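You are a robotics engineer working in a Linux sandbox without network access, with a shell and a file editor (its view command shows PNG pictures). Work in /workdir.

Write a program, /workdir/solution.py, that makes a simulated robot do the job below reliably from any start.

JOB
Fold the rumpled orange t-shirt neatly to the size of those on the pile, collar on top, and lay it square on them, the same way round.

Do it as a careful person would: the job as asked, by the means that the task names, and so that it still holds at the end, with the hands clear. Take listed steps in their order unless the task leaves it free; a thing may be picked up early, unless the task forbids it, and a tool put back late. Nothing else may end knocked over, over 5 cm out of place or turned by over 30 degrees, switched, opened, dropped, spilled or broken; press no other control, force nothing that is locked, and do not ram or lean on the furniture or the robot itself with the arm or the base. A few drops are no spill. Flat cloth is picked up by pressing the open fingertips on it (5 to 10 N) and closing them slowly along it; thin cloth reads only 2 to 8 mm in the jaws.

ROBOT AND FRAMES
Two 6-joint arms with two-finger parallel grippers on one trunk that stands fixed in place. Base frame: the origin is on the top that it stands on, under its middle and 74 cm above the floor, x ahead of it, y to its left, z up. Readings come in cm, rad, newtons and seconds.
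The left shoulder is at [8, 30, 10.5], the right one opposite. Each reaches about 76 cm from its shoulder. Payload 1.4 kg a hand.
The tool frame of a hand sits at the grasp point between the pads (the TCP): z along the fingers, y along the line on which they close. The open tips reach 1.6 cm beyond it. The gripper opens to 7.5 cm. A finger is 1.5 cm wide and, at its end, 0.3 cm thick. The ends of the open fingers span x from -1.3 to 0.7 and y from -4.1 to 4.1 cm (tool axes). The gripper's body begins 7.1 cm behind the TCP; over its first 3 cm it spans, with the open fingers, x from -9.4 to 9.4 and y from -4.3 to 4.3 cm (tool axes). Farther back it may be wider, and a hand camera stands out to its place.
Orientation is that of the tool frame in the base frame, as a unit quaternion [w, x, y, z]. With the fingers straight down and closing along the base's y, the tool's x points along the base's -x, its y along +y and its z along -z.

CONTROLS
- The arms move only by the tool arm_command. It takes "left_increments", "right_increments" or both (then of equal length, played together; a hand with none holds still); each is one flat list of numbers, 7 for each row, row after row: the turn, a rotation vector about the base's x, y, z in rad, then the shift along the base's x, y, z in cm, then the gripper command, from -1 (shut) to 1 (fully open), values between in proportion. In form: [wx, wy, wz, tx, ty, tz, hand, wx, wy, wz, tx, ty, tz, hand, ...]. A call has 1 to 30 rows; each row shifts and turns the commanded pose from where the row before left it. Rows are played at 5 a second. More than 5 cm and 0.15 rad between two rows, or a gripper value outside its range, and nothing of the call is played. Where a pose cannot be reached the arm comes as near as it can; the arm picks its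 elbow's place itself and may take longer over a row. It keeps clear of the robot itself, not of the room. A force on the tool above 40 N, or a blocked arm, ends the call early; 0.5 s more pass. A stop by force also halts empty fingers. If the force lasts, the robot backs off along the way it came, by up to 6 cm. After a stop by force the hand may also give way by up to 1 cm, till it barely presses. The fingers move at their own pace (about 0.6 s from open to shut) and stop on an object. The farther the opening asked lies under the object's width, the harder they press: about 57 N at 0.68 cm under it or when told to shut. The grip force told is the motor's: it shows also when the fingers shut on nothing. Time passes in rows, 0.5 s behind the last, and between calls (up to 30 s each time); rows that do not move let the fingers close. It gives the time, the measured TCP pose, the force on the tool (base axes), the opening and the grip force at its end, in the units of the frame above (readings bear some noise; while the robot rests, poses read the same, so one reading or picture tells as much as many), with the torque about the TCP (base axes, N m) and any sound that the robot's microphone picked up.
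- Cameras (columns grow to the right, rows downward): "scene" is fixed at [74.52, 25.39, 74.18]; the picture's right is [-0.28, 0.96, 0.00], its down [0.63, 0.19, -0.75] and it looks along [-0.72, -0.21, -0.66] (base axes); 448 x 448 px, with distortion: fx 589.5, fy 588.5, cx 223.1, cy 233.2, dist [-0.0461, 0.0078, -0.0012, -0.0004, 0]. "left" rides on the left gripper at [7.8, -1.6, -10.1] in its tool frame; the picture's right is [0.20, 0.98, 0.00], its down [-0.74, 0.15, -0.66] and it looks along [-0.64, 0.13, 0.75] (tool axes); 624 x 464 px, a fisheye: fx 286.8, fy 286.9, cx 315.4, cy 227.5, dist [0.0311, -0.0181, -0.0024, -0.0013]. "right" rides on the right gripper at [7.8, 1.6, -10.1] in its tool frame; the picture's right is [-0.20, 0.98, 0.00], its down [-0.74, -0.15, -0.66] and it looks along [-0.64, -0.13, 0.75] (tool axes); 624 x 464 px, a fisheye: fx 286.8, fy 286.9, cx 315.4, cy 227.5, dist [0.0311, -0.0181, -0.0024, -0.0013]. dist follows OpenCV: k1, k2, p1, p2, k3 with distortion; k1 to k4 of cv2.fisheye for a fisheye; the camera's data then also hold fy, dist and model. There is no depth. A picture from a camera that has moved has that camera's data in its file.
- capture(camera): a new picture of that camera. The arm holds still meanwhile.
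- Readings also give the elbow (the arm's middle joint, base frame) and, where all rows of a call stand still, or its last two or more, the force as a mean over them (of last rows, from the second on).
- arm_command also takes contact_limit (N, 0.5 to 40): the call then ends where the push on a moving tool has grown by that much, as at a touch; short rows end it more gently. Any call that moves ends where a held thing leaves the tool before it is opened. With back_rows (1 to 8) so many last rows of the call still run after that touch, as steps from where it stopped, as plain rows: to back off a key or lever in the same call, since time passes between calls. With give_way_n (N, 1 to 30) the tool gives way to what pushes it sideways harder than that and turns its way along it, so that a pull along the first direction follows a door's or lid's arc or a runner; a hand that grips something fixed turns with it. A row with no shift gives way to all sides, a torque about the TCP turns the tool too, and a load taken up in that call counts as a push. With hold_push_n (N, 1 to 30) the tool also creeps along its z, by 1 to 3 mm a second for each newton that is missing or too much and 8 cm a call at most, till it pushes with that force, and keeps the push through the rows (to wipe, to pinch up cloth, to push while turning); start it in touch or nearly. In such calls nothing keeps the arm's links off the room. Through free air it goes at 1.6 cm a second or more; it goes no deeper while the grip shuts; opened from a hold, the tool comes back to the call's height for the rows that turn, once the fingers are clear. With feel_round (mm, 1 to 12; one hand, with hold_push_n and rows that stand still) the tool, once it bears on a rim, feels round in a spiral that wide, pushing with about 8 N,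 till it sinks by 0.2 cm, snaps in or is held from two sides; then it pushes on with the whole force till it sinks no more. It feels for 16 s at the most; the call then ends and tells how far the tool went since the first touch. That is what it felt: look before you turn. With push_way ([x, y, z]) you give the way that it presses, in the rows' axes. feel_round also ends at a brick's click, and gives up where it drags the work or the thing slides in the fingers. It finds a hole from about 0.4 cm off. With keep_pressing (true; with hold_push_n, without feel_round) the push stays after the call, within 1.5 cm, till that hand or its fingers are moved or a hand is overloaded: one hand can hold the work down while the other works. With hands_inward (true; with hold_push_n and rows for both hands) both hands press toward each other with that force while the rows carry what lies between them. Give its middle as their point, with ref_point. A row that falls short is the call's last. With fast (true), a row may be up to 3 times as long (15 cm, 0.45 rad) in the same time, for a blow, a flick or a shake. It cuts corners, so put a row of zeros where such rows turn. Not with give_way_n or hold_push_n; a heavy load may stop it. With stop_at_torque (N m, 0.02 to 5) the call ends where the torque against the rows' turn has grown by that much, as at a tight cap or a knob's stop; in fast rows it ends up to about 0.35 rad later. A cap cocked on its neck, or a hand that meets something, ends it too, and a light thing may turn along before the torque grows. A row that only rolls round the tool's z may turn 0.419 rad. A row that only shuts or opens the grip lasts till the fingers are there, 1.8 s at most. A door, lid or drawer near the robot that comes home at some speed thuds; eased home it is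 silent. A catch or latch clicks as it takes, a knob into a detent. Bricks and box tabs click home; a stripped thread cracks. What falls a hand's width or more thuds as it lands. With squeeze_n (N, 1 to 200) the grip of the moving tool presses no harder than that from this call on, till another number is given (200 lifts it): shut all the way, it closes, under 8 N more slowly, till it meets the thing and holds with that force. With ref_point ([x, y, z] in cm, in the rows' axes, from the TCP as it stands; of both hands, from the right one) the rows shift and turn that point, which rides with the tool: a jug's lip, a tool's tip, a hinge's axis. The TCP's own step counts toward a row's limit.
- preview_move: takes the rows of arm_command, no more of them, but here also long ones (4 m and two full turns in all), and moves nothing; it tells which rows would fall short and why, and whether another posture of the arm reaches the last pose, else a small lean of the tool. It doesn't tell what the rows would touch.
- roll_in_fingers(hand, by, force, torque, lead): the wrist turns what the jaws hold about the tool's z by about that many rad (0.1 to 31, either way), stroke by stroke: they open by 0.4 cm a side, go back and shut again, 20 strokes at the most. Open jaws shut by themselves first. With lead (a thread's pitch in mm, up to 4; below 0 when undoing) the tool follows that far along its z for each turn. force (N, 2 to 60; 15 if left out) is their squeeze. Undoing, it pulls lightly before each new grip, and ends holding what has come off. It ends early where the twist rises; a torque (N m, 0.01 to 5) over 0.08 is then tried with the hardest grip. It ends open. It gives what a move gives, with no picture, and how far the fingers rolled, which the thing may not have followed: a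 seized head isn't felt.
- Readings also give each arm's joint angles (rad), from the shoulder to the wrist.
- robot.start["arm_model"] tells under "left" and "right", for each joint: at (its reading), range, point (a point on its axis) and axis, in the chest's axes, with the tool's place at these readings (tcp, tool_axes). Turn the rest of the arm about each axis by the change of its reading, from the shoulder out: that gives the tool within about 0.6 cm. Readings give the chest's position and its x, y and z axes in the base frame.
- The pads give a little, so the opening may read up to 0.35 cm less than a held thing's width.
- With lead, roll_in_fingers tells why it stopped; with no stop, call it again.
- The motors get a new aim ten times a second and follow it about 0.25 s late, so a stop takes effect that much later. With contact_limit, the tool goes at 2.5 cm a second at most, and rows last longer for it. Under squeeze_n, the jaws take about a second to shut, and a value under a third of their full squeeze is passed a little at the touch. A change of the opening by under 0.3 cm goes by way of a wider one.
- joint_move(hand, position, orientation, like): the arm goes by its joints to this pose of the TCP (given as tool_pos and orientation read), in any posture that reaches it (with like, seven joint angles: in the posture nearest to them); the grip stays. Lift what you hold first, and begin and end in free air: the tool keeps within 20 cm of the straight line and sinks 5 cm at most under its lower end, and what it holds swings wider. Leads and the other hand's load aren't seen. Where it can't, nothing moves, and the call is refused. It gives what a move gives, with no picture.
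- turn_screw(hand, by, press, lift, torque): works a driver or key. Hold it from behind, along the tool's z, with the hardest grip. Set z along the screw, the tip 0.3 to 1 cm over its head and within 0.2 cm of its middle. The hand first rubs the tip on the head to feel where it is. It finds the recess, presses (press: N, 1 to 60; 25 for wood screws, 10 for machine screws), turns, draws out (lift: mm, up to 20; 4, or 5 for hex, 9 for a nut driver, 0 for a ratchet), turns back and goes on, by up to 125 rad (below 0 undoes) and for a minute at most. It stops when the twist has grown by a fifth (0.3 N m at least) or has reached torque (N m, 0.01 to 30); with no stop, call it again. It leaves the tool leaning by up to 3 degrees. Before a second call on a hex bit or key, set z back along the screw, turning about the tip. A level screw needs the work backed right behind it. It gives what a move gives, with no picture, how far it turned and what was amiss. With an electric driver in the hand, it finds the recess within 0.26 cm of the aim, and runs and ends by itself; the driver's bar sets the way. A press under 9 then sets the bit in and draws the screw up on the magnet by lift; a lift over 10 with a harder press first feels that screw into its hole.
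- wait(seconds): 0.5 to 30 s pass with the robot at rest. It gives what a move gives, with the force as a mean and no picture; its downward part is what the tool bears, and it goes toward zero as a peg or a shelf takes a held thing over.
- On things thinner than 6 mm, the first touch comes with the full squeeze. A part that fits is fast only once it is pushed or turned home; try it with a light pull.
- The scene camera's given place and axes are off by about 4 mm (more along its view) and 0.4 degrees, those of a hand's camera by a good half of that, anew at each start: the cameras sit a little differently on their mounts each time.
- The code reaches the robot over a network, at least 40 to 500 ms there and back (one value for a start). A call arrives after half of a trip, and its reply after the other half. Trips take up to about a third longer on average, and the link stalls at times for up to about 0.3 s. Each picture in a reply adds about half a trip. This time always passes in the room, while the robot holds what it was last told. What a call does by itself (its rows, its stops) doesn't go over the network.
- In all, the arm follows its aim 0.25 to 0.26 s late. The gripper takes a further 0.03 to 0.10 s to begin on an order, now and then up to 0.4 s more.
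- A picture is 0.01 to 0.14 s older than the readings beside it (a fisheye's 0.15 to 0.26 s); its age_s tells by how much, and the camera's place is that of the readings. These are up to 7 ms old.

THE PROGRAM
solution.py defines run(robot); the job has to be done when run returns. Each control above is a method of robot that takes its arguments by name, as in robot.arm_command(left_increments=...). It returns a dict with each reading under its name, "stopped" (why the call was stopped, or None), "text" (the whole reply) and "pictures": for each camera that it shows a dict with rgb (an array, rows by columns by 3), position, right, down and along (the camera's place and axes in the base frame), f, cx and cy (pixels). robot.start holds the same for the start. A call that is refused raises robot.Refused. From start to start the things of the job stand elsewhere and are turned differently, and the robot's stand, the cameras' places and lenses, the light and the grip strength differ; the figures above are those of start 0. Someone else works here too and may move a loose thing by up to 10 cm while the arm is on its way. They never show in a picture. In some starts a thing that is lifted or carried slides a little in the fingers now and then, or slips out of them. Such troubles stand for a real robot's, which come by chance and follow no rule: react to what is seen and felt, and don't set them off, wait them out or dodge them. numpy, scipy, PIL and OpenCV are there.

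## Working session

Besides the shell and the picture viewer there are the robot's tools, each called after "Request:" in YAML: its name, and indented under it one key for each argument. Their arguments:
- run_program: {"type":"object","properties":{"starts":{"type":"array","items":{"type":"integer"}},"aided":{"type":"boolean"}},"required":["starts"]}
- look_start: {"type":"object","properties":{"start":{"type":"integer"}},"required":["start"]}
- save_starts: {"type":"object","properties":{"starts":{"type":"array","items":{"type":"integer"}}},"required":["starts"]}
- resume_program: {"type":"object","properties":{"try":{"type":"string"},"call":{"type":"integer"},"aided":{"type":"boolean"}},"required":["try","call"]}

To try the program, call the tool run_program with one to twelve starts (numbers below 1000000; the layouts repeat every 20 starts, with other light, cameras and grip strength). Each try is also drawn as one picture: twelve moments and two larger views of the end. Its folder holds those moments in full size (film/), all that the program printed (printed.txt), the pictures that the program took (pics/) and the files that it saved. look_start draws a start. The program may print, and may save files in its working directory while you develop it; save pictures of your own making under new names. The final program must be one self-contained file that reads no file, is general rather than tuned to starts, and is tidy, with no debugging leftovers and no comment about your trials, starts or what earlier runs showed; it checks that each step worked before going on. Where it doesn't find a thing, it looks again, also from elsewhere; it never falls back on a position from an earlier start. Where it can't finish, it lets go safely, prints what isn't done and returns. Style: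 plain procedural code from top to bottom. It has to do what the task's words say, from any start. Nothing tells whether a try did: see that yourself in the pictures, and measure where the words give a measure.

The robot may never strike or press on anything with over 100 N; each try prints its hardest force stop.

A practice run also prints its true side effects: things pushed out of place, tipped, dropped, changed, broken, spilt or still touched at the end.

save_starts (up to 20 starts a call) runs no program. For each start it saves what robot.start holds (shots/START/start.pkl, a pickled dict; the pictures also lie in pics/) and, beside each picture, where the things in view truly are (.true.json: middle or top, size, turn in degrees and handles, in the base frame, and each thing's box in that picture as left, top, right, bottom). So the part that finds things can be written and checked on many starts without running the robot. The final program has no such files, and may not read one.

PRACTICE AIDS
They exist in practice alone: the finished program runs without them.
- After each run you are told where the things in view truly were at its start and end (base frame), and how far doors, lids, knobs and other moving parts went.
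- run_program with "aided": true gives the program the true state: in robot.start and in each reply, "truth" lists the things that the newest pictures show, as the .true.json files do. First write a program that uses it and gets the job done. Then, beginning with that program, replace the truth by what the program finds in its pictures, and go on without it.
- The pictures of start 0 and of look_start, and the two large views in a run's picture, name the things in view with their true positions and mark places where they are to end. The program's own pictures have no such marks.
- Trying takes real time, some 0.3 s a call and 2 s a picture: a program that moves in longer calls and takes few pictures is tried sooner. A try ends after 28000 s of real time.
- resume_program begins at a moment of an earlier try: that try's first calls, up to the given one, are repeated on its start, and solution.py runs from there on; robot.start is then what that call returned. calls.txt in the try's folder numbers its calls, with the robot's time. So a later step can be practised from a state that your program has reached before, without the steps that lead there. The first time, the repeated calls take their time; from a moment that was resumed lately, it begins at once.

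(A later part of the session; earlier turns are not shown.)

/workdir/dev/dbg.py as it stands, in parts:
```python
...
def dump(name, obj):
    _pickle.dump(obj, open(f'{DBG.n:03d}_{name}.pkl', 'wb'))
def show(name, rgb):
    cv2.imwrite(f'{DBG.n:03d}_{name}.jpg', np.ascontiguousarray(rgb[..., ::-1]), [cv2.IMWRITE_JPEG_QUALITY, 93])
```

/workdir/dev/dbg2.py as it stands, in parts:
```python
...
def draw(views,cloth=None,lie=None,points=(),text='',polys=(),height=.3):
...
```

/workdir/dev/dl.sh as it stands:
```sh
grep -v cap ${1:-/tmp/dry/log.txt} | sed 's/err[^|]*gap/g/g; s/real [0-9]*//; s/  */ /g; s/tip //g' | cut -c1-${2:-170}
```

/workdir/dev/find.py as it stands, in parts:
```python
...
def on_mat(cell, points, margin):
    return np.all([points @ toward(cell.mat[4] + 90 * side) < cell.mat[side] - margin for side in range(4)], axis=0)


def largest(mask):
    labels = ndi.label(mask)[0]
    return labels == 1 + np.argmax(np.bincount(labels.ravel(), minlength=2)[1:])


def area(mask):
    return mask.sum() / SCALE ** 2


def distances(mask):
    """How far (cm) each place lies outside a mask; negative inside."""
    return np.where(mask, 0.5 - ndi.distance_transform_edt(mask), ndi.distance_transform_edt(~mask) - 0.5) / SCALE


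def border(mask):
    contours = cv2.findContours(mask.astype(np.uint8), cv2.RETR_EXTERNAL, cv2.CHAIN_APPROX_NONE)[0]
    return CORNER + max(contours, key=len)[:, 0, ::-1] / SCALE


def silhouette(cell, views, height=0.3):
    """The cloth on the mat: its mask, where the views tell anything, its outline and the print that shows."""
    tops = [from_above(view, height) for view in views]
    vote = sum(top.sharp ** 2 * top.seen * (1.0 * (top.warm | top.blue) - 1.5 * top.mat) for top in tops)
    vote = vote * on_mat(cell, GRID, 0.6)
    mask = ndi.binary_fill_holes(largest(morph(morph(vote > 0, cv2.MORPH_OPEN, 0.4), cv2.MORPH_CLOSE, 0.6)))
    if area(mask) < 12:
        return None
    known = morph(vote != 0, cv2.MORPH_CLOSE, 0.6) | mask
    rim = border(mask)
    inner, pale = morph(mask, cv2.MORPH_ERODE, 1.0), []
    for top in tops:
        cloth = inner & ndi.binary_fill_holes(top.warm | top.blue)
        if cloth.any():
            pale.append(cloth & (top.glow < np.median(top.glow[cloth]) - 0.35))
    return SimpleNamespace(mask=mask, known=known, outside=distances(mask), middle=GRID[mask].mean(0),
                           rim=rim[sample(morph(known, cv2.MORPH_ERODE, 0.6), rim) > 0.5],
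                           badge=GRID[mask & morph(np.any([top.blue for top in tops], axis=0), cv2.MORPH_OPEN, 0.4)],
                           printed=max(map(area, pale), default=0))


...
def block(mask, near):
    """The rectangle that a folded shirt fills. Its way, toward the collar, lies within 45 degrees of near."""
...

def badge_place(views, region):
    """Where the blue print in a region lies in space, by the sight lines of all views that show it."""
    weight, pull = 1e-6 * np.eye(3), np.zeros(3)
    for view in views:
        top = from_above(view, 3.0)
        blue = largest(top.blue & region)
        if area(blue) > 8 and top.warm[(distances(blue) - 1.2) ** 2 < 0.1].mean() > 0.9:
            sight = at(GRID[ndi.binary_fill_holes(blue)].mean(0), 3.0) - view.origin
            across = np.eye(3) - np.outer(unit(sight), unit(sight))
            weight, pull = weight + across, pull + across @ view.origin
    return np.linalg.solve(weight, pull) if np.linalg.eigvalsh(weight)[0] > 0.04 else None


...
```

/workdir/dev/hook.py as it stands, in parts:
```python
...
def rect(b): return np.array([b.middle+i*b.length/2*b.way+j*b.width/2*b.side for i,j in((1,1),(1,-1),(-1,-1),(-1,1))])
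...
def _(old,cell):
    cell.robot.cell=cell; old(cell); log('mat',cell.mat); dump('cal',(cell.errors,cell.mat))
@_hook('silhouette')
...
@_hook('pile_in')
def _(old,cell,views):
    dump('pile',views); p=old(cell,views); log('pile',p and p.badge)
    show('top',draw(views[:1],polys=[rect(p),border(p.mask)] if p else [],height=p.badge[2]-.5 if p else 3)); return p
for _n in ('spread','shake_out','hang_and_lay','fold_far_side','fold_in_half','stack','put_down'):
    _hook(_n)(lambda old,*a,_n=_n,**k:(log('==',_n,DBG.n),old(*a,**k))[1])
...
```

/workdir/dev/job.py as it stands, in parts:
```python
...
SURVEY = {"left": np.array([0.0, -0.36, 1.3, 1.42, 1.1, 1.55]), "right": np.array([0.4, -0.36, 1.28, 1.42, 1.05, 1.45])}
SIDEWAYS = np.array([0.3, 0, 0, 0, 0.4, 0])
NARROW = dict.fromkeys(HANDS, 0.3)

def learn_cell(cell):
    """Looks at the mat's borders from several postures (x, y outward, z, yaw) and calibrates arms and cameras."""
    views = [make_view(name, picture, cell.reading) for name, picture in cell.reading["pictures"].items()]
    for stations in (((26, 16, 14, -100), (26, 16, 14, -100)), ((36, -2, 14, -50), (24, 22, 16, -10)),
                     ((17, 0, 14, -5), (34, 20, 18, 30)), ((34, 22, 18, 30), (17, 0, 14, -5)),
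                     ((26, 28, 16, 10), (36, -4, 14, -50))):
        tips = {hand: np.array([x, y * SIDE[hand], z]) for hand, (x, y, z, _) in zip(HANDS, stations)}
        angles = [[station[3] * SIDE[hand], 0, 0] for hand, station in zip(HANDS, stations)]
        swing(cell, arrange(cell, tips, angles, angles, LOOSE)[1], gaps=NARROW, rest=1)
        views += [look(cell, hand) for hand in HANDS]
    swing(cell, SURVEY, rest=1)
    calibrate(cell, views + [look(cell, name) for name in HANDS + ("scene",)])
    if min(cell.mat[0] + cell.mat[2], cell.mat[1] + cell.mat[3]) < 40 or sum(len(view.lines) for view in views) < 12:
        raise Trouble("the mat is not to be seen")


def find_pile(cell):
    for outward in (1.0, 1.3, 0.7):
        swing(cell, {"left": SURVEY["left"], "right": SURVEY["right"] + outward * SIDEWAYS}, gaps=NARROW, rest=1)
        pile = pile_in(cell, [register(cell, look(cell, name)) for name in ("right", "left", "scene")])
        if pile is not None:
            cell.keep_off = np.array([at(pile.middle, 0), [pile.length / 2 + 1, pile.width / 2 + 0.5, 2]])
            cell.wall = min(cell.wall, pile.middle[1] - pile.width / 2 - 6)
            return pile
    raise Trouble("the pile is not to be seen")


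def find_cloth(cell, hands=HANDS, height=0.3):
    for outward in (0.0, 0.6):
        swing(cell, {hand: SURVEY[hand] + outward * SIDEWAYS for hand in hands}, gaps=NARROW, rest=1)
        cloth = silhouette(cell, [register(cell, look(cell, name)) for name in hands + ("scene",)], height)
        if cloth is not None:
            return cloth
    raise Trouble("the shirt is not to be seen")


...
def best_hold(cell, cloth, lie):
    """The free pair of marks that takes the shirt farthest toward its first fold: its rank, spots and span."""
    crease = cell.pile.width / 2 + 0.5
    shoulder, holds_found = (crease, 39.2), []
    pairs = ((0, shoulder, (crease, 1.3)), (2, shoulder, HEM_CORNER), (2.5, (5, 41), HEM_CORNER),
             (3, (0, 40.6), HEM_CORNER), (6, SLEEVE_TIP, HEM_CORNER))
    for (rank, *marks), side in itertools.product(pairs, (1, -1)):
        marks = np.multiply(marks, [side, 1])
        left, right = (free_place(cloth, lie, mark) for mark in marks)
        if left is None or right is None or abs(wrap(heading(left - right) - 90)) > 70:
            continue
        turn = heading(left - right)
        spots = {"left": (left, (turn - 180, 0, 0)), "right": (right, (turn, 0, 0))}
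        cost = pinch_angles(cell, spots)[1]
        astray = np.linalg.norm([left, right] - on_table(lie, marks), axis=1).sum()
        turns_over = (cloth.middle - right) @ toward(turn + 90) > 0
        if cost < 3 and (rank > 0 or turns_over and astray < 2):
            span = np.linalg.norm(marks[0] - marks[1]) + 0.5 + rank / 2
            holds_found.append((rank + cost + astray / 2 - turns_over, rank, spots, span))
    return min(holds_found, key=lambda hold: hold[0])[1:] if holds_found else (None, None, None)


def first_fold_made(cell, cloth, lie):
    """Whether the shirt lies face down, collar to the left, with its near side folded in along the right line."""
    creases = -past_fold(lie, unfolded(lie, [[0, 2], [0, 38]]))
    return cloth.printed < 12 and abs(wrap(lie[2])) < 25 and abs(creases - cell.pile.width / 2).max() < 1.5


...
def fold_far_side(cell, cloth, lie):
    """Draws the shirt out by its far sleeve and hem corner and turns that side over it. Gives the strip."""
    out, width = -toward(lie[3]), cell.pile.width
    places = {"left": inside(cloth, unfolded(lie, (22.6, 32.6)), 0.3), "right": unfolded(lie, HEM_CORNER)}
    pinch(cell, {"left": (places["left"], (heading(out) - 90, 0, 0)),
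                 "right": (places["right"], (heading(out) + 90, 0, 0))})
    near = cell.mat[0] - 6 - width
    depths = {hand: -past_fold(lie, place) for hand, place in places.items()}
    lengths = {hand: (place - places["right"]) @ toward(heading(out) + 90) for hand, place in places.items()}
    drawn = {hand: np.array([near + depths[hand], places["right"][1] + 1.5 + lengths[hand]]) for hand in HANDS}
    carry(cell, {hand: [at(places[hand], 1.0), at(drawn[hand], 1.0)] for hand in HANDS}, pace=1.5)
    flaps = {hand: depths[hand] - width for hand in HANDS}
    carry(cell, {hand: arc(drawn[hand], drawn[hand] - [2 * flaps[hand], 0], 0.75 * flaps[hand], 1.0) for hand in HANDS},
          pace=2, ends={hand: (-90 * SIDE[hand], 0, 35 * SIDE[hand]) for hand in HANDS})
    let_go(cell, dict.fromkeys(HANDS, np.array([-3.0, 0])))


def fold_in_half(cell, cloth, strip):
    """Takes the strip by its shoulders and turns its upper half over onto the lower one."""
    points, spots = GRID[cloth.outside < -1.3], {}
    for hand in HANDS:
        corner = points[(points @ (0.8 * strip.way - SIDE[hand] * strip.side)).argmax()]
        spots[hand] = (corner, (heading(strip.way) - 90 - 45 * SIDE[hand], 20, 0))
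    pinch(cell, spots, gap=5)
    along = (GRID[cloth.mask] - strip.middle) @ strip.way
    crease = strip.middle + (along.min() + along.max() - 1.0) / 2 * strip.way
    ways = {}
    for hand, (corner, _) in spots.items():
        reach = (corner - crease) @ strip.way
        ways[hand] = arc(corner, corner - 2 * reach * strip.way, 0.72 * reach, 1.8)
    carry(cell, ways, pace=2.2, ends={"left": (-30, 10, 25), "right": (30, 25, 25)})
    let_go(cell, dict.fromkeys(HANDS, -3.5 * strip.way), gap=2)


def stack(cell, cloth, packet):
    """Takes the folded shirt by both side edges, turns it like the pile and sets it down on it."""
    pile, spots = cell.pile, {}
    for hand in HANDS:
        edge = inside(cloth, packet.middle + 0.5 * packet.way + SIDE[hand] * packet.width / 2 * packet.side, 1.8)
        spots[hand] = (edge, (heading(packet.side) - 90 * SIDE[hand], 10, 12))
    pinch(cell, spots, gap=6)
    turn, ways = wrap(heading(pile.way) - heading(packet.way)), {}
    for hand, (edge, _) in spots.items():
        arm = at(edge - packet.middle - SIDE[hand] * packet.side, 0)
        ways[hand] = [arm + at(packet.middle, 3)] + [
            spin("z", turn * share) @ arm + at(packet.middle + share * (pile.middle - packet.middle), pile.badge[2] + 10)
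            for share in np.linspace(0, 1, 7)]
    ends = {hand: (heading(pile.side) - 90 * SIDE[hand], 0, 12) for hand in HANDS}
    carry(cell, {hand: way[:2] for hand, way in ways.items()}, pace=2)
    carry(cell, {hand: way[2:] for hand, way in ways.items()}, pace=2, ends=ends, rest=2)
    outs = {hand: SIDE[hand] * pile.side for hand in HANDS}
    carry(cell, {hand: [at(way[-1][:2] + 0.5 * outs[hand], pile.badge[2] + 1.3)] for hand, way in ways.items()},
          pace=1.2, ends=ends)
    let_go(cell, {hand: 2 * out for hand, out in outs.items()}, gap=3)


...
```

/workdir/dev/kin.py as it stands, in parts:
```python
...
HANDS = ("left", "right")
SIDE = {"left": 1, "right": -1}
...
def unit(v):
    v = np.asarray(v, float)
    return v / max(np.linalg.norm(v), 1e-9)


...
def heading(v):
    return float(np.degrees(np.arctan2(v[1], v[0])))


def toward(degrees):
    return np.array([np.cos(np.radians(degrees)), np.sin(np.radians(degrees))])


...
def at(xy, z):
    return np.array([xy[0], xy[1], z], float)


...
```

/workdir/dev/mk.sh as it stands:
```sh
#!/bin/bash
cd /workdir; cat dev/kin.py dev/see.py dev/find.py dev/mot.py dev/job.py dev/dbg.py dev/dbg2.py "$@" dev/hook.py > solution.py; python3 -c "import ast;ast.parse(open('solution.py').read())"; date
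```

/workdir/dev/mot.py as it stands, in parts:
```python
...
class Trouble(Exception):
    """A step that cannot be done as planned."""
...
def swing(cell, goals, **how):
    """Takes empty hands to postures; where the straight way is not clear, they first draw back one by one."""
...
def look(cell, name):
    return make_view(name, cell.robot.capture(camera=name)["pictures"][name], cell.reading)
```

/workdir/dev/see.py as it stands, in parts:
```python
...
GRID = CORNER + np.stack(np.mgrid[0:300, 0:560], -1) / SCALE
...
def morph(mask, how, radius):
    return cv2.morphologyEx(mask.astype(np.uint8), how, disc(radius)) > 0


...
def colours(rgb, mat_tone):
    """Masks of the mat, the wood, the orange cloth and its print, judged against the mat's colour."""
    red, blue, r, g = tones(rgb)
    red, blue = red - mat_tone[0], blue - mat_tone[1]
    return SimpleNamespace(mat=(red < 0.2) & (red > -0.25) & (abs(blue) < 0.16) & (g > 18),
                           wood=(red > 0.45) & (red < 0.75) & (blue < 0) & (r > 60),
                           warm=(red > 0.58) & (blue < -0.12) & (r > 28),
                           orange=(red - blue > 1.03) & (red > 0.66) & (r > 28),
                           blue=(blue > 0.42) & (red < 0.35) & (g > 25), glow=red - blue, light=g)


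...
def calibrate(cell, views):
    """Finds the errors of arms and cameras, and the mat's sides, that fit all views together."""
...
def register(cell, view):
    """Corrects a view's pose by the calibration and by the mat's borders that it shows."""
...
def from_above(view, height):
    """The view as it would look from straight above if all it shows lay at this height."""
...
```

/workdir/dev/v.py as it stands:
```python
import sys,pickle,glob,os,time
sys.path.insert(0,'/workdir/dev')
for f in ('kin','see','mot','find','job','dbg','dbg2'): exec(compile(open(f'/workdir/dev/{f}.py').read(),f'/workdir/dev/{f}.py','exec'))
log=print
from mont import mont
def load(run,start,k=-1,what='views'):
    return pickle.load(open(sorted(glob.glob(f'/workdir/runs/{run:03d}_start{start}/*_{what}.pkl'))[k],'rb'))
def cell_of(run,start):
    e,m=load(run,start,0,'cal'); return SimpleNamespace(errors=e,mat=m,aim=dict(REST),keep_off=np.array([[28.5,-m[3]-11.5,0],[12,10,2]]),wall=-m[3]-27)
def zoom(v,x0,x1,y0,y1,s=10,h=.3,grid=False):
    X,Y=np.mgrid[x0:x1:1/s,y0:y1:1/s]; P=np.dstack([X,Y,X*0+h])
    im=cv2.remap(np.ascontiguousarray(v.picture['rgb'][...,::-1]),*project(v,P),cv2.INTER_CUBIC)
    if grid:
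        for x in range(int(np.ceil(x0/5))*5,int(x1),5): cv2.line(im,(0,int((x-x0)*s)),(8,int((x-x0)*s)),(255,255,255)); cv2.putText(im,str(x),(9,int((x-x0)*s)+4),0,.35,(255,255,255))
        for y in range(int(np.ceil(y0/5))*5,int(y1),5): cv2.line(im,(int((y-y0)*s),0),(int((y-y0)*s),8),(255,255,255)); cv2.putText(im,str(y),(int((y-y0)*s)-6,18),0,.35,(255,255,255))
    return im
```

View /workdir/pics/t.png

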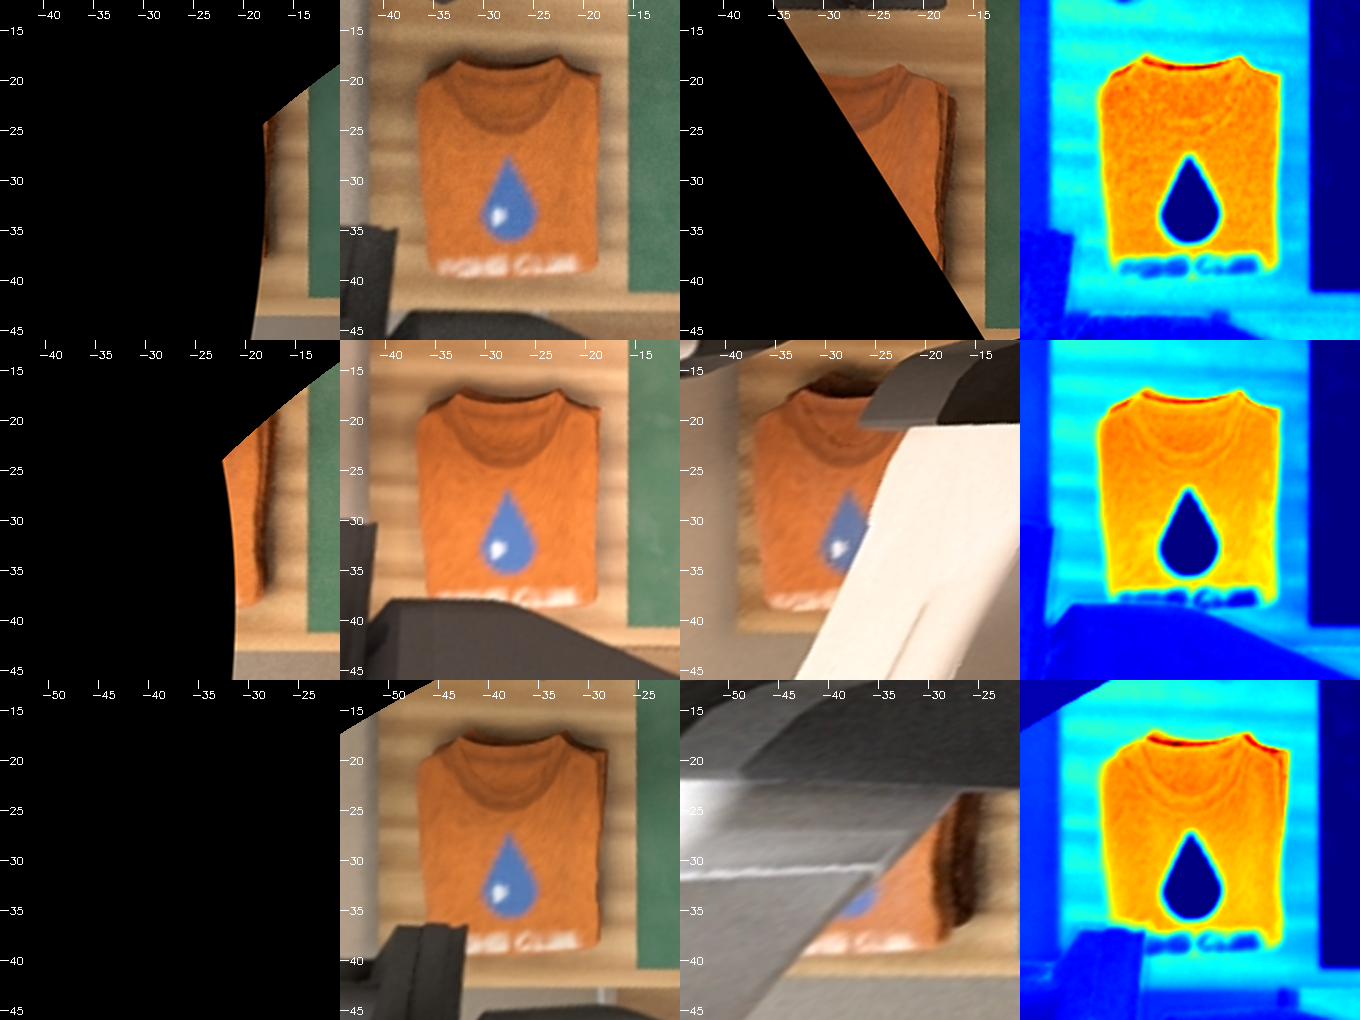

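```bash
cd /workdir && python3 - <<'E'
s=open('dev/see.py').read()
s=s.replace("glow=red - blue, light=g)","glow=red - blue, tint=blue, light=g)")
open('dev/see.py','w').write(s)
s=open('dev/find.py').read()
s=s[:s.index("def badge_place")]+'''def pile_height(cell, views):
    """How high the blue print beside the mat lies, by the sight lines of all views that show it; or None."""
    origins, across = [], []
    for view in views:
        top = from_above(view, 3.0)
        blue = ndi.binary_fill_holes(largest(top.blue & ~on_mat(cell, GRID, 0)))
        if area(blue) > 8 and top.warm[abs(distances(blue) - 0.8) < 0.2].mean() > 0.9:
            sight = unit(at(GRID[blue].mean(0), 3.0) - view.origin)
            origins.append(view.origin)
            across.append(np.eye(3) - np.outer(sight, sight))
    if len(across) < 2:
        return None
    place, miss, _, spread = np.linalg.lstsq(np.vstack(across), np.einsum("vij,vj->vi", across, origins).ravel(), None)
    return place[2] if spread[-1] > 0.2 and miss.sum() < len(across) else None


def pile_in(cell, view, height):
    """The top of the pile beside the mat, or None where the view does not show all of it."""
    top = from_above(view, height - 0.5)
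    mask = morph(ndi.binary_fill_holes(morph(top.orange | top.blue, cv2.MORPH_CLOSE, 0.4)), cv2.MORPH_OPEN, 1.0)
    labels = ndi.label(mask)[0]
    mask = labels == 1 + np.argmax(np.bincount(labels[~on_mat(cell, GRID, 0)], minlength=2)[1:])
    if not 200 < area(mask) < 650 or area(mask & top.blue) < 8:
        return None
    mask = morph(morph(mask | lettering(top, mask), cv2.MORPH_CLOSE, 1.6), cv2.MORPH_OPEN, 1.0)
    pile = block(mask, heading(GRID[mask].mean(0) - GRID[mask & top.blue].mean(0)))
    pile.mask, pile.top, pile.badge = mask, height, GRID[mask & top.blue].mean(0)
    return pile
'''
s=s.replace('''def silhouette(''','''def lettering(top, mask):
    """The white print on a cloth or at its edge."""
    white = (top.tint > -0.04) & ~top.mat & (top.light > 1.35 * np.median(top.light[mask & top.warm]))
    return white & (top.tint > np.median(np.r_[top.tint[top.wood], -0.1]) + 0.07) & morph(mask, cv2.MORPH_DILATE, 2.6)


def silhouette(''')
s=s.replace('''    known = morph(vote != 0''','''    sharpest = max(tops, key=lambda top: top.sharp[mask & top.warm].sum())
    mask |= morph(mask | lettering(sharpest, mask), cv2.MORPH_CLOSE, 0.6) & on_mat(cell, GRID, 0.6) & (vote >= 0)
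    known = morph(vote != 0''')
open('dev/find.py','w').write(s)
s=open('dev/job.py').read()
old=s[s.index("def find_pile"):s.index("def find_cloth")]
s=s.replace(old,'''def find_pile(cell, height):
    for outward in (1.0, 1.3, 0.6):
        swing(cell, {"left": SURVEY["left"], "right": SURVEY["right"] + outward * SIDEWAYS}, gaps=NARROW, rest=1)
        pile = pile_in(cell, register(cell, look(cell, "right")), height)
        if pile is not None:
            cell.keep_off = np.array([at(pile.middle, 0), [pile.length / 2 + 1, pile.width / 2 + 0.5, height - 1.5]])
            cell.wall = min(cell.wall, pile.middle[1] - pile.width / 2 - 6)
            return pile
    raise Trouble("the pile is not to be seen")


''')
s=s.replace('''    calibrate(cell, views + [look(cell, name) for name in HANDS + ("scene",)])
    if min(cell.mat[0] + cell.mat[2], cell.mat[1] + cell.mat[3]) < 40 or sum(len(view.lines) for view in views) < 12:
        raise Trouble("the mat is not to be seen")
''','''    views += [look(cell, name) for name in HANDS + ("scene",)]
    calibrate(cell, views)
    return [register(cell, view) for view in views]
''')
s=s.replace('''    learn_cell(cell)
    cell.pile = find_pile(cell)
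''','''    cell.pile = find_pile(cell, pile_height(cell, learn_cell(cell)))
''').replace("find_pile(cell)\n","find_pile(cell, cell.pile.top + 1)\n").replace("pile.badge[2]","pile.top")
s=s.replace("pile.top + 1.3","pile.top + 1.8")
open('dev/job.py','w').write(s)
s=open('dev/hook.py').read()
s=s.replace("cell.robot.cell=cell; old(cell); log('mat',cell.mat); dump('cal',(cell.errors,cell.mat))","cell.robot.cell=cell; v=old(cell); log('mat',cell.mat); dump('cal',(cell.errors,cell.mat)); dump('calviews',v); return v")
old=s[s.index("def _(old,cell,views):"):s.index("for _n in")]
s=s.replace(old,'''def _(old,cell,view,height):
    dump('pile',view); p=old(cell,view,height); log('pile',height,p and p.badge)
    show('top',draw([view],polys=[rect(p),border(p.mask)] if p else [],height=height-.5)); return p
''')
open('dev/hook.py','w').write(s)
E
cat > /tmp/t5.py <<'E'
exec(open('/workdir/dev/v.py').read())
ims=[]
for r,s in [(8,s) for s in (0,1,4,5,7,8,10,12,13,14)]:
    cell=cell_of(r,s); v=load(r,s,0)[1]; p=pile_in(cell,v,3.55)
    print(s,p.badge,p.middle,round(heading(p.way),1),np.round([p.length,p.width,p.filled,p.jut],2))
E
python3 /tmp/t5.py; dev/mk.sh; time python3 dev/fake.py 0; dev/dl.sh
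```

```text
0 [ 32.86 -27.55] [ 28.88 -27.68] 179.5 [21.45 17.78  0.99  0.72]
1 [ 32.45 -27.61] [ 28.4  -27.79] -179.9 [21.25 17.92  0.99  0.78]
4 [ 32.16 -27.86] [ 28.02 -27.07] -176.0 [21.03 19.44  0.97  1.1 ]
5 [ 32.52 -38.06] [ 28.45 -38.09] 177.8 [21.45 18.31  0.96  0.71]
7 [ 32.11 -27.74] [ 28.08 -27.58] -176.3 [21.49 18.27  0.98  1.01]
8 [ 32.3  -27.39] [ 28.26 -26.81] -176.5 [21.44 19.02  0.95  1.24]
10 [ 32.15 -38.02] [ 28.2 -38.1] 177.4 [21.39 18.32  0.95  0.73]
12 [ 32.35 -27.61] [ 28.33 -27.76] 179.2 [21.49 17.92  0.98  0.72]
13 [ 32.56 -27.72] [ 28.59 -27.84] 179.7 [21.3  17.89  0.99  0.71]
14 [ 32.54 -32.73] [ 28.58 -32.83] 178.3 [21.56 18.01  0.98  0.75]
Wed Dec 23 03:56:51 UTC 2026
0 ok 238 s 114 calls
# 1 t 3.6 rows 14 | l [26. 16. 14.] [-100 1 2] g 0.3 | r [ 26. -16. 14.] [100 1 -2] g 0.3 
# 4 t 6.8 rows 12 | l [36. -2. 14.] [-52 15 1] g 0.3 | r [ 24. -22. 16.] [10 9 2] g 0.3 
# 7 t 9.0 rows 7 | l [17. -0. 14.] [-5 1 -3] g 0.3 | r [ 34. -20. 18.] [-31 7 9] g 0.3 
# 10 t 11.4 rows 8 | l [34. 22. 18.] [31 8 -8] g 0.3 | r [17. -0. 14.] [5 1 3] g 0.3 
# 13 t 13.6 rows 7 | l [26. 28. 16.] [10 9 -2] g 0.3 | r [36. 4. 14.] [50 16 0] g 0.3 
# 16 t 17.4 rows 15 | l [30.1 17.8 39.1] [ 69 -18 -48] g 0.3 | r [22.5 -9.1 39.8] [-40 -15 51] g 0.3 
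mat [42.91 41.89 4.9 15.91 0. ]
# 20 t 18.8 rows 3 | l [30.1 17.8 39.1] [ 69 -18 -48] g 0.3 | r [21.8 -8.2 37.1] [-40 0 46] g 0.3 
block [ 28.7 -27.7] 179.75000000000063 [23.13 19.06 1.01 0.02]
pile 0.003785116073227029 [ 33.26 -27.7 ]
== spread 21
# 22 t 20.2 rows 3 | l [30.1 17.8 39.1] [ 69 -18 -48] g 0.3 | r [22.5 -9.1 39.8] [-40 -15 51] g 0.3 
cloth 318 printed 0.0
== shake_out 25
pinch [array([19.2, 18.6])] [[-26.0, -3.0, 0.0]] 0.01
# 26 t 24.2 rows 16 | l [19.2 18.6 9. ] [-26 -3 0] g 3.5 
# 27 t 27.4 rows 12 | l [19.2 18.6 -0.9] [-26 -3 0] g 0.26 
# 28 t 31.6 rows 17 | l [33.9 -2.1 53. ] [-50 88 0] g 0.26 
# 29 t 33.8 rows 7 | l [33.9 -2.1 53. ] [-50 88 0] g 0.26 
# 30 t 37.8 rows 16 | l [28.9 34.9 6. ] [-80 10 0] g 0.26 
# 31 t 39.0 rows 2 | r [22.5 -9.1 39.8] [-40 -15 51] g 0.3 
cloth 398 printed 0.0
pinch [array([32.2, -7.6])] [[94.0, 0.0, 0.0]] 0.0
# 34 t 43.8 rows 20 | r [32.2 -7.6 9. ] [94 0 0] g 3.5 
# 35 t 47.0 rows 12 | r [32.2 -7.6 -1.5] [94 0 0] g 0.26 
== hang_and_lay 35
# 36 t 50.6 rows 14 | l [53.9 29.3 36. ] [-91 0 49] g 0.26 | r [ 53.9 -13. 36. ] [ 97 0 -56] g 0.26 
# 37 t 52.0 rows 3 | l [53.9 33.3 36. ] [-91 0 49] g 0.26 | r [ 53.9 -13. 36. ] [ 97 0 -56] g 0.26 
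# 38 t 53.2 rows 2 | l [53.9 36.3 36. ] [-91 0 49] g 0.26 | r [ 53.9 -13. 36. ] [ 97 0 -56] g 0.26 
# 39 t 54.4 rows 2 | l [53.9 39.3 36. ] [-91 0 49] g 0.26 | r [ 53.9 -13. 36. ] [ 97 0 -56] g 0.26 
# 40 t 55.6 rows 2 | l [53.9 40.8 36. ] [-91 -1 49] g 0.26 | r [ 53.9 -13.2 36. ] [ 97 0 -56] g 0.26 
# 41 t 59.6 rows 16 | l [24.9 40.8 3. ] [-86 -1 25] g 0.26 | r [ 24.9 -13.2 3. ] [ 90 0 -25] g 0.26 
# 42 t 62.2 rows 9 | l [16.5 39.9 1. ] [-66 -4 -3] g 0.26 | r [ 10.1 -13. 1. ] [80 -6 -6] g 0.26 
# 43 t 63.6 rows 3 | l [16.5 39.9 1.2] [-66 -4 -3] g 2.5 | r [ 10.1 -13. 1.2] [80 -6 -6] g 2.5 
# 44 t 65.6 rows 6 | l [16.5 39.9 8.7] [-66 -4 -3] g 2.5 | r [ 10.1 -13. 8.7] [80 -6 -6] g 2.5 
# 45 t 70.6 rows 21 | l [30.1 17.8 39.1] [ 69 -18 -48] g 0.3 | r [22.5 -9.1 39.8] [-40 -15 51] g 0.3 
cloth 1029 printed 20.24
fit [ 22.18 13.32 86.31 172.99 -11.18 -0.19 -0.52 -0.11] 0 creases [29.14 -6.75]
hold (6, {'left': (array([18.4, 35.8]), (-59.08014827122042, 0, 0)), 'right': (array([41.4, -2.6]), (120.91985172877958, 0, 0))}, np.float64(52.192709926640966))
pinch [array([18.4, 35.8]), array([41.4, -2.6])] [[-57.0, -2.0, -0.0], [121.0, 0.0, 0.0]] 0.0
# 49 t 76.0 rows 23 | l [18.4 35.8 9. ] [-57 -2 0] g 3.5 | r [41.4 -2.6 9. ] [122 0 -4] g 3.5 
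# 50 t 79.2 rows 12 | l [18.4 35.8 -0.8] [-57 -2 0] g 0.26 | r [41.4 -2.6 -1.9] [121 0 0] g 0.26 
== hang_and_lay 50
# 51 t 83.2 rows 16 | l [53.9 30.8 36. ] [-91 0 49] g 0.26 | r [ 53.9 -13. 36. ] [ 97 0 -56] g 0.26 
# 52 t 84.6 rows 3 | l [53.9 34.8 36. ] [-91 0 49] g 0.26 | r [ 53.9 -13. 36. ] [ 97 0 -56] g 0.26 
# 53 t 85.8 rows 2 | l [53.9 37.8 36. ] [-91 0 49] g 0.26 | r [ 53.9 -13. 36. ] [ 97 0 -56] g 0.26 
# 54 t 87.0 rows 2 | l [53.9 39.2 36. ] [-91 0 49] g 0.26 | r [ 53.9 -13. 36. ] [ 97 0 -56] g 0.26 
# 55 t 91.0 rows 16 | l [24.9 39.2 3. ] [-90 0 25] g 0.26 | r [ 24.9 -13. 3. ] [ 90 0 -25] g 0.26 
# 56 t 93.6 rows 9 | l [16.5 38.1 1. ] [-70 -2 -8] g 0.26 | r [ 10. -13. 1.] [80 -6 -6] g 0.26 
# 57 t 95.0 rows 3 | l [16.5 38.1 1.2] [-70 -2 -8] g 2.5 | r [ 10. -13. 1.2] [80 -6 -6] g 2.5 
# 58 t 97.0 rows 6 | l [16.5 38.1 8.7] [-68 -3 -3] g 2.5 | r [ 10. -13. 8.7] [80 -6 -6] g 2.5 
# 59 t 102.2 rows 22 | l [30.1 17.8 39.1] [ 69 -18 -48] g 0.3 | r [22.5 -9.1 39.8] [-40 -15 51] g 0.3 
cloth 1001 printed 0.0
fit [ 19.13 11.99 302.6 172.72 -11.18 -0.02 -0.35 -0.54] 0 creases [-8.99 18.49]
hold (2, {'left': (array([39. , 12.8]), (-139.56526238441697, 0, 0)), 'right': (array([ 10.6, -11.4]), (40.434737615583025, 0, 0))}, np.float64(39.6865858029231))
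pinch [array([39. , 12.8]), array([ 10.6, -11.4])] [[-140.0, 0.0, 0.0], [40.0, 0.0, 0.0]] 0.0
# 63 t 108.8 rows 29 | l [39. 12.8 9. ] [-140 0 0] g 3.5 | r [ 10.6 -11.4 9. ] [40 0 0] g 3.5 
# 64 t 112.0 rows 12 | l [39. 12.8 -1.6] [-140 0 0] g 0.26 | r [ 10.6 -11.4 -1. ] [40 0 0] g 0.26 
== hang_and_lay 64
# 65 t 116.4 rows 18 | l [53.9 23.3 36. ] [-93 0 51] g 0.26 | r [ 53.9 -13. 36. ] [ 97 0 -56] g 0.26 
# 66 t 117.8 rows 3 | l [53.9 26.7 36. ] [-93 0 51] g 0.26 | r [ 53.9 -13. 36. ] [ 97 0 -56] g 0.26 
# 67 t 121.8 rows 16 | l [24.9 26.7 3. ] [-90 0 25] g 0.26 | r [ 24.9 -13. 3. ] [ 90 0 -25] g 0.26 
# 68 t 124.4 rows 9 | l [14.8 25.7 1. ] [-87 -15 -13] g 0.26 | r [ 10. -13. 1.] [81 -6 -5] g 0.26 
# 69 t 125.8 rows 3 | l [14.8 25.7 1.2] [-87 -15 -13] g 2.5 | r [ 10. -13. 1.2] [81 -6 -5] g 2.5 
ROOM 0.7 [((22, 1), 0.7)]
# 70 t 128.2 rows 8 | l [14.8 25.7 8.7] [-69 -14 -1] g 2.5 | r [ 10. -13. 8.7] [81 -6 -5] g 2.5 
# 71 t 133.4 rows 22 | l [30.1 17.8 39.1] [ 69 -18 -48] g 0.3 | r [22.5 -9.1 39.8] [-40 -15 51] g 0.3 
cloth 1205 printed 28.68
fit [ 24.35 8.09 0.04 172.82 -11.15 -0.15 -0.53 -0.49] 0 creases [14.52 9.97]
hold (0, {'left': (array([34.2, 25.2]), (-89.69685055628588, 0, 0)), 'right': (array([ 34.4, -12.6]), (90.30314944371412, 0, 0))}, np.float64(38.400000000000006))
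pinch [array([34.2, 25.2]), array([ 34.4, -12.6])] [[-90.0, 0.0, 0.0], [90.0, 0.0, 0.0]] 0.0
# 75 t 138.8 rows 23 | l [34.2 25.2 9. ] [-90 0 0] g 3.5 | r [ 34.4 -12.6 9. ] [90 0 0] g 3.5 
# 76 t 142.0 rows 12 | l [34.2 25.2 -1.3] [-90 0 0] g 0.26 | r [ 34.4 -12.6 -1.5] [90 0 0] g 0.26 
== hang_and_lay 76
# 77 t 145.4 rows 13 | l [53.9 23.8 36. ] [-92 0 50] g 0.26 | r [ 53.9 -13. 36. ] [ 97 0 -56] g 0.26 
# 78 t 146.6 rows 2 | l [53.9 25.4 36. ] [-92 0 50] g 0.26 | r [ 53.9 -13. 36. ] [ 97 0 -56] g 0.26 
# 79 t 150.6 rows 16 | l [24.9 25.4 3. ] [-90 0 25] g 0.26 | r [ 24.9 -13. 3. ] [ 90 0 -25] g 0.26 
# 80 t 153.2 rows 9 | l [14.2 24.5 1. ] [-93 -13 -14] g 0.26 | r [ 10. -13. 1.] [81 -7 -5] g 0.26 
# 81 t 154.6 rows 3 | l [14.2 24.5 1.2] [-93 -13 -14] g 2.5 | r [ 10. -13. 1.2] [81 -7 -5] g 2.5 
# 82 t 157.0 rows 8 | l [14.2 24.5 8.7] [-78 -14 -2] g 2.5 | r [ 10. -13. 8.7] [81 -7 -5] g 2.5 
# 83 t 162.4 rows 23 | l [30.1 17.8 39.1] [ 69 -18 -48] g 0.3 | r [22.5 -9.1 39.8] [-40 -15 51] g 0.3 
cloth 1112 printed 0.0
fit [ 21.78 6.33 353.27 173.54 -10.99 -0.04 -0.07 -0.32] 0 creases [ 9.85 10. ]
== fold_far_side 86
pinch [array([42. , 14.2]), array([ 33.96, -15.89])] [[-96.0, 0.0, 0.0], [84.0, 0.0, 0.0]] 0.0
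# 87 t 168.0 rows 24 | l [42. 14.2 9. ] [-96 0 0] g 3.5 | r [ 34. -15.9 9. ] [84 0 0] g 3.5 
# 88 t 171.2 rows 12 | l [42. 14.2 -1.7] [-96 0 0] g 0.26 | r [ 34. -15.9 -1.4] [84 0 0] g 0.26 
# 89 t 173.6 rows 8 | l [47. 16.4 1. ] [-96 0 0] g 0.26 | r [ 42.4 -14.4 1. ] [84 0 0] g 0.26 
# 90 t 177.0 rows 13 | l [26.8 16.4 1. ] [-90 0 35] g 0.26 | r [ 31.4 -14.4 1. ] [ 90 0 -35] g 0.26 
# 91 t 178.4 rows 3 | l [25.6 16.4 1.2] [-90 0 35] g 2.5 | r [ 30.2 -14.4 1.2] [ 90 0 -35] g 2.5 
# 92 t 180.8 rows 8 | l [22.6 16.4 8.7] [-90 0 35] g 2.5 | r [ 27.2 -14.4 8.7] [ 90 0 -35] g 2.5 
# 93 t 186.6 rows 25 | l [30.1 17.8 39.1] [ 69 -18 -48] g 0.3 | r [22.5 -9.1 39.8] [-40 -15 51] g 0.3 
cloth 796 printed 0.0
block [27.46 5.99] 90.25 [42.51 18.72 1. 0.01]
== fold_in_half 96
pinch [array([35.2, 25.6]), array([19.6, 25.8])] [[-45.0, 21.0, -0.0], [57.0, 26.0, 0.0]] 0.06
# 97 t 190.6 rows 16 | l [37.2 29.6 9. ] [-45 21 0] g 5.0 | r [17.6 21.8 9. ] [57 26 0] g 5.0 
ROOM -1.0 [((30, 4), -1.0), ((30, 4), 0.0)]
# 98 t 194.0 rows 13 | l [35.2 25.6 -1.3] [-45 21 0] g 0.26 | r [19.6 25.8 -2.3] [57 26 0] g 0.26 
# 99 t 200.2 rows 27 | l [ 35.4 -14.5 1.8] [-39 22 7] g 0.26 | r [ 19.8 -14.9 1.8] [ 6 21 24] g 0.26 
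# 100 t 201.6 rows 3 | l [ 35.4 -15.5 2. ] [-39 24 6] g 2.0 | r [ 19.8 -15.9 2. ] [ 4 20 23] g 2.0 
# 101 t 204.0 rows 8 | l [ 35.4 -19. 9.5] [-44 35 3] g 2.0 | r [ 19.8 -19.4 9.5] [ 4 20 23] g 2.0 
# 102 t 208.2 rows 17 | l [30.1 17.8 39.1] [ 69 -18 -48] g 0.3 | r [22.5 -9.1 39.8] [-40 -15 51] g 0.3 
cloth 399 printed 28.0
block [27.42 -4.6 ] -90.25 [21.3 18.71 1. 0.02]
== stack 105
pinch [array([34.8, -5.2]), array([20., -5.])] [[-70.0, 5.0, 9.0], [54.0, 15.0, 10.0]] 2.66
# 106 t 213.0 rows 20 | l [36.8 -1.2 9. ] [-70 5 9] g 6.0 | r [18. -9. 9.] [54 15 10] g 6.0 
ROOM 0.1 [((8, 11), 0.1), ((8, 11), 0.3), ((8, 11), 0.4), ((8, 11), 0.4), ((8, 11), 0.4), ((8, 11), 0.4)]
# 107 t 216.4 rows 13 | l [34.8 -5.2 -1.9] [-70 5 9] g 0.26 | r [20. -5. -1.3] [54 15 10] g 0.26 
# 108 t 219.0 rows 9 | l [33.8 -5.2 10. ] [-69 10 0] g 0.26 | r [21. -5. 10.] [50 27 3] g 0.26 
# 109 t 224.8 rows 25 | l [ 28.1 -34.1 10. ] [173 13 51] g 0.26 | r [ 28.3 -21.3 10. ] [ -6 78 -17] g 0.26 
ROOM -0.3 [((29, 3), 0.4), ((29, 3), -0.3)]
# 110 t 227.2 rows 8 | l [ 28.1 -34.6 1.8] [165 28 57] g 0.26 | r [ 28.3 -20.8 1.8] [ 31 49 -35] g 0.26 
ROOM -0.6 [((29, 3), -0.3), ((9, 13), -0.4), ((9, 13), -0.6)]
# 111 t 228.6 rows 3 | l [ 28.1 -36.1 2. ] [163 25 60] g 3.0 | r [ 28.3 -19.3 2. ] [ 33 51 -35] g 3.0 
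# 112 t 231.8 rows 12 | l [ 28.1 -38.1 9.5] [-177 19 58] g 3.0 | r [ 28.3 -17.3 9.5] [ 69 27 -74] g 3.0 
# 113 t 238.4 rows 29 | l [30.1 17.8 39.1] [ 69 -18 -48] g 0.3 | r [21.8 -8.2 37.1] [-40 0 46] g 0.3 
block [ 28.4 -27.3] 179.8713948605343 [22.51 18.91 1. 0.13]
pile 1.003785116073227 [ 32.78 -27.29]
real	0m22.117s
user	0m21.925s
sys	0m0.366s
```

```bash
cd /workdir && python3 - <<'E'
s=open('dev/see.py').read()
s=s.replace("glow=red - blue, tint=blue, light=g)","glow=red - blue)")
open('dev/see.py','w').write(s)
s=open('dev/find.py').read()
s=s.replace(s[s.index("def lettering"):s.index("def silhouette")],'''def hull(mask):
    return cv2.fillConvexPoly(mask.astype(np.uint8), cv2.convexHull(cv2.findNonZero(mask.astype(np.uint8))), 1) > 0


''')
s=s.replace(s[s.index("    sharpest ="):s.index("    known = morph(vote != 0")],'''    mask = ndi.binary_fill_holes(mask | hull(mask) & morph(mask, cv2.MORPH_DILATE, 2.5) & (vote >= 0))
''')
s=s.replace("cv2.MORPH_CLOSE, 0.4)), cv2.MORPH_OPEN, 1.0)","cv2.MORPH_CLOSE, 0.2)), cv2.MORPH_OPEN, 0.4)")
s=s.replace("    mask = morph(morph(mask | lettering(top, mask), cv2.MORPH_CLOSE, 1.6), cv2.MORPH_OPEN, 1.0)\n","")
s=s.replace("pile = block(mask, heading","pile = block(hull(mask), heading")
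open('dev/find.py','w').write(s)
s=open('dev/job.py').read()
s=s.replace("0.5 * packet.way + SIDE[hand] * packet.width","0.5 * packet.way - SIDE[hand] * packet.width")
s=s.replace("edge - packet.middle - SIDE[hand] * packet.side","edge - packet.middle + SIDE[hand] * packet.side")
s=s.replace("outs = {hand: SIDE[hand] * pile.side","outs = {hand: -SIDE[hand] * pile.side")
s=s.replace('''places["right"][1] + 1.5 + lengths[hand]''','''hem + lengths[hand]''')
s=s.replace("    near = cell.mat[0] - 6 - width\n","    near, hem = cell.mat[0] - 5.5 - width, max(cell.pile.middle[1] + cell.pile.width / 2 + 6, -15)\n")
s=s.replace("out, width = -toward(lie[3]), cell.pile.width","out, width = -toward(lie[3]), cell.pile.width + 1")
s=s.replace("crease = cell.pile.width / 2 + 0.5","crease = cell.pile.width / 2 + 1")
s=s.replace("abs(creases - cell.pile.width / 2).max()","abs(creases - cell.pile.width / 2 - 0.5).max()")
s=s.replace("dict.fromkeys(HANDS, -3.5 * strip.way)","dict.fromkeys(HANDS, -3 * strip.way)")
open('dev/job.py','w').write(s)
E
python3 /tmp/t5.py; dev/mk.sh; time python3 dev/fake.py 5; dev/dl.sh | grep -A100 "== fold_far"; grep ROOM /tmp/dry/log.txt
```

```text
0 [ 32.86 -27.55] [ 28.2  -27.62] 179.5 [21.16 18.02  0.99  0.43]
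1 [ 32.45 -27.61] [ 27.91 -27.72] 178.7 [21.29 18.23  0.99  0.52]
4 [ 32.16 -27.86] [ 27.51 -27.94] 178.5 [20.91 18.09  0.99  0.59]
5 [ 32.52 -38.06] [ 27.62 -37.94] 177.6 [20.75 18.7   0.98  0.57]
7 [ 32.11 -27.74] [ 27.45 -27.82] 179.3 [21.23 18.08  0.99  0.43]
8 [ 32.3  -27.39] [ 27.61 -27.53] 178.9 [21.08 17.92  0.99  0.44]
10 [ 32.15 -38.02] [ 27.37 -37.98] 176.8 [20.66 18.7   0.97  0.61]
12 [ 32.35 -27.61] [ 27.7  -27.76] 178.6 [21.29 18.2   0.99  0.51]
13 [ 32.56 -27.72] [ 27.92 -27.83] 179.1 [21.25 18.13  0.99  0.42]
14 [ 32.54 -32.73] [ 27.76 -32.73] 178.0 [20.98 18.37  0.98  0.53]
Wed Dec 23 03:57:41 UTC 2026
5 ok 242 s 116 calls
== fold_far_side 87
pinch [array([42. , 14.4]), array([ 33.88, -15.78])] [[-96.0, 0.0, 0.0], [84.0, 0.0, 0.0]] 0.0
# 88 t 172.6 rows 24 | l [42. 14.4 9. ] [-96 0 0] g 3.5 | r [ 33.9 -15.8 9. ] [84 0 0] g 3.5 
# 89 t 175.8 rows 12 | l [42. 14.4 -1.7] [-96 0 0] g 0.26 | r [ 33.9 -15.8 -1.4] [84 0 0] g 0.26 
# 90 t 178.2 rows 8 | l [46.6 15.9 1. ] [-96 0 0] g 0.26 | r [ 41.9 -15. 1. ] [84 0 0] g 0.26 
# 91 t 181.4 rows 12 | l [28.2 15.9 1. ] [-90 0 35] g 0.26 | r [ 32.9 -15. 1. ] [ 90 0 -35] g 0.26 
# 92 t 182.8 rows 3 | l [26.9 15.9 1.2] [-90 0 35] g 2.5 | r [ 31.6 -15. 1.2] [ 90 0 -35] g 2.5 
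# 93 t 185.2 rows 8 | l [23.9 15.9 8.7] [-90 0 35] g 2.5 | r [ 28.6 -15. 8.7] [ 90 0 -35] g 2.5 
# 94 t 191.0 rows 25 | l [30.1 17.8 39.1] [ 69 -18 -48] g 0.3 | r [22.5 -9.1 39.8] [-40 -15 51] g 0.3 
cloth 806 printed 0.0
block [27.3 5.22] 90.25 [42.9 18.8 1. 0.16]
== fold_in_half 97
pinch [array([35.2, 25.2]), array([19.4, 25.2])] [[-45.0, 21.0, -0.0], [54.0, 25.0, 0.0]] 0.04
# 98 t 195.0 rows 16 | l [37.2 29.2 9. ] [-45 21 0] g 5.0 | r [17.4 21.2 9. ] [54 25 0] g 5.0 
ROOM -1.0 [((30, 4), -1.0), ((30, 4), 0.0)]
# 99 t 198.4 rows 13 | l [35.2 25.2 -1.3] [-45 21 0] g 0.26 | r [19.4 25.2 -2.3] [54 25 0] g 0.26 
# 100 t 204.4 rows 26 | l [ 35.4 -15.5 1.8] [-43 26 15] g 0.26 | r [ 19.6 -15.7 1.8] [ 8 31 18] g 0.26 
# 101 t 205.8 rows 3 | l [ 35.4 -16.5 2. ] [-44 28 14] g 2.0 | r [ 19.6 -16.7 2. ] [ 6 31 16] g 2.0 
# 102 t 208.2 rows 8 | l [ 35.4 -19.5 9.5] [-49 37 11] g 2.0 | r [ 19.6 -19.7 9.5] [ 2 29 15] g 2.0 
# 103 t 212.4 rows 17 | l [30.1 17.8 39.1] [ 69 -18 -48] g 0.3 | r [22.5 -9.1 39.8] [-40 -15 51] g 0.3 
cloth 406 printed 28.68
block [27.3 -5.57] -89.75 [21.65 18.87 0.99 0.17]
== stack 106
pinch [array([19.8, -6.2]), array([34.8, -6. ])] [[-90.0, 10.0, 12.0], [90.0, 10.0, 12.0]] 0.0
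# 107 t 217.6 rows 22 | l [17.8 -2.2 9. ] [-90 10 12] g 6.0 | r [ 36.8 -10. 9. ] [89 12 9] g 6.0 
# 108 t 221.0 rows 13 | l [19.8 -6.2 -1.7] [-90 10 12] g 0.26 | r [34.8 -6. -1.6] [90 10 12] g 0.26 
# 109 t 223.0 rows 6 | l [20.8 -6.2 10. ] [-92 13 15] g 0.26 | r [33.8 -6. 10. ] [88 15 9] g 0.26 
# 110 t 228.2 rows 22 | l [ 28.2 -31.3 10. ] [178 -9 37] g 0.26 | r [ 28.2 -44.3 10. ] [ 6 -2 3] g 0.26 
# 111 t 230.4 rows 7 | l [ 28.2 -30.8 1.8] [178 -7 30] g 0.26 | r [ 28.2 -44.8 1.8] [ 6 -2 1] g 0.26 
# 112 t 231.8 rows 3 | l [ 28.2 -29.3 2. ] [178 -7 30] g 3.0 | r [ 28.2 -46.3 2. ] [ 7 -3 -2] g 3.0 
# 113 t 234.0 rows 7 | l [ 28.2 -27.3 9.5] [179 -7 30] g 3.0 | r [ 28.2 -48.3 9.5] [10 -4 -8] g 3.0 
# 114 t 240.8 rows 30 | l [31.2 16.3 37.8] [ 58 -8 -49] g 0.3 | r [24.2 -9.3 35. ] [-40 6 43] g 0.3 
# 115 t 242.2 rows 3 | l [30.1 17.8 39.1] [ 69 -18 -48] g 0.3 | r [21.8 -8.2 37.1] [-40 0 46] g 0.3 
block [ 28.31 -37.2 ] 179.86118554277618 [22.7 18.71 0.99 -0.04]
pile 0.9888776800704525 [ 32.79 -37.2 ]
ROOM -1.0 [((30, 4), -1.0), ((30, 4), 0.0)]
real	0m20.238s
user	0m19.912s
sys	0m0.298s
```

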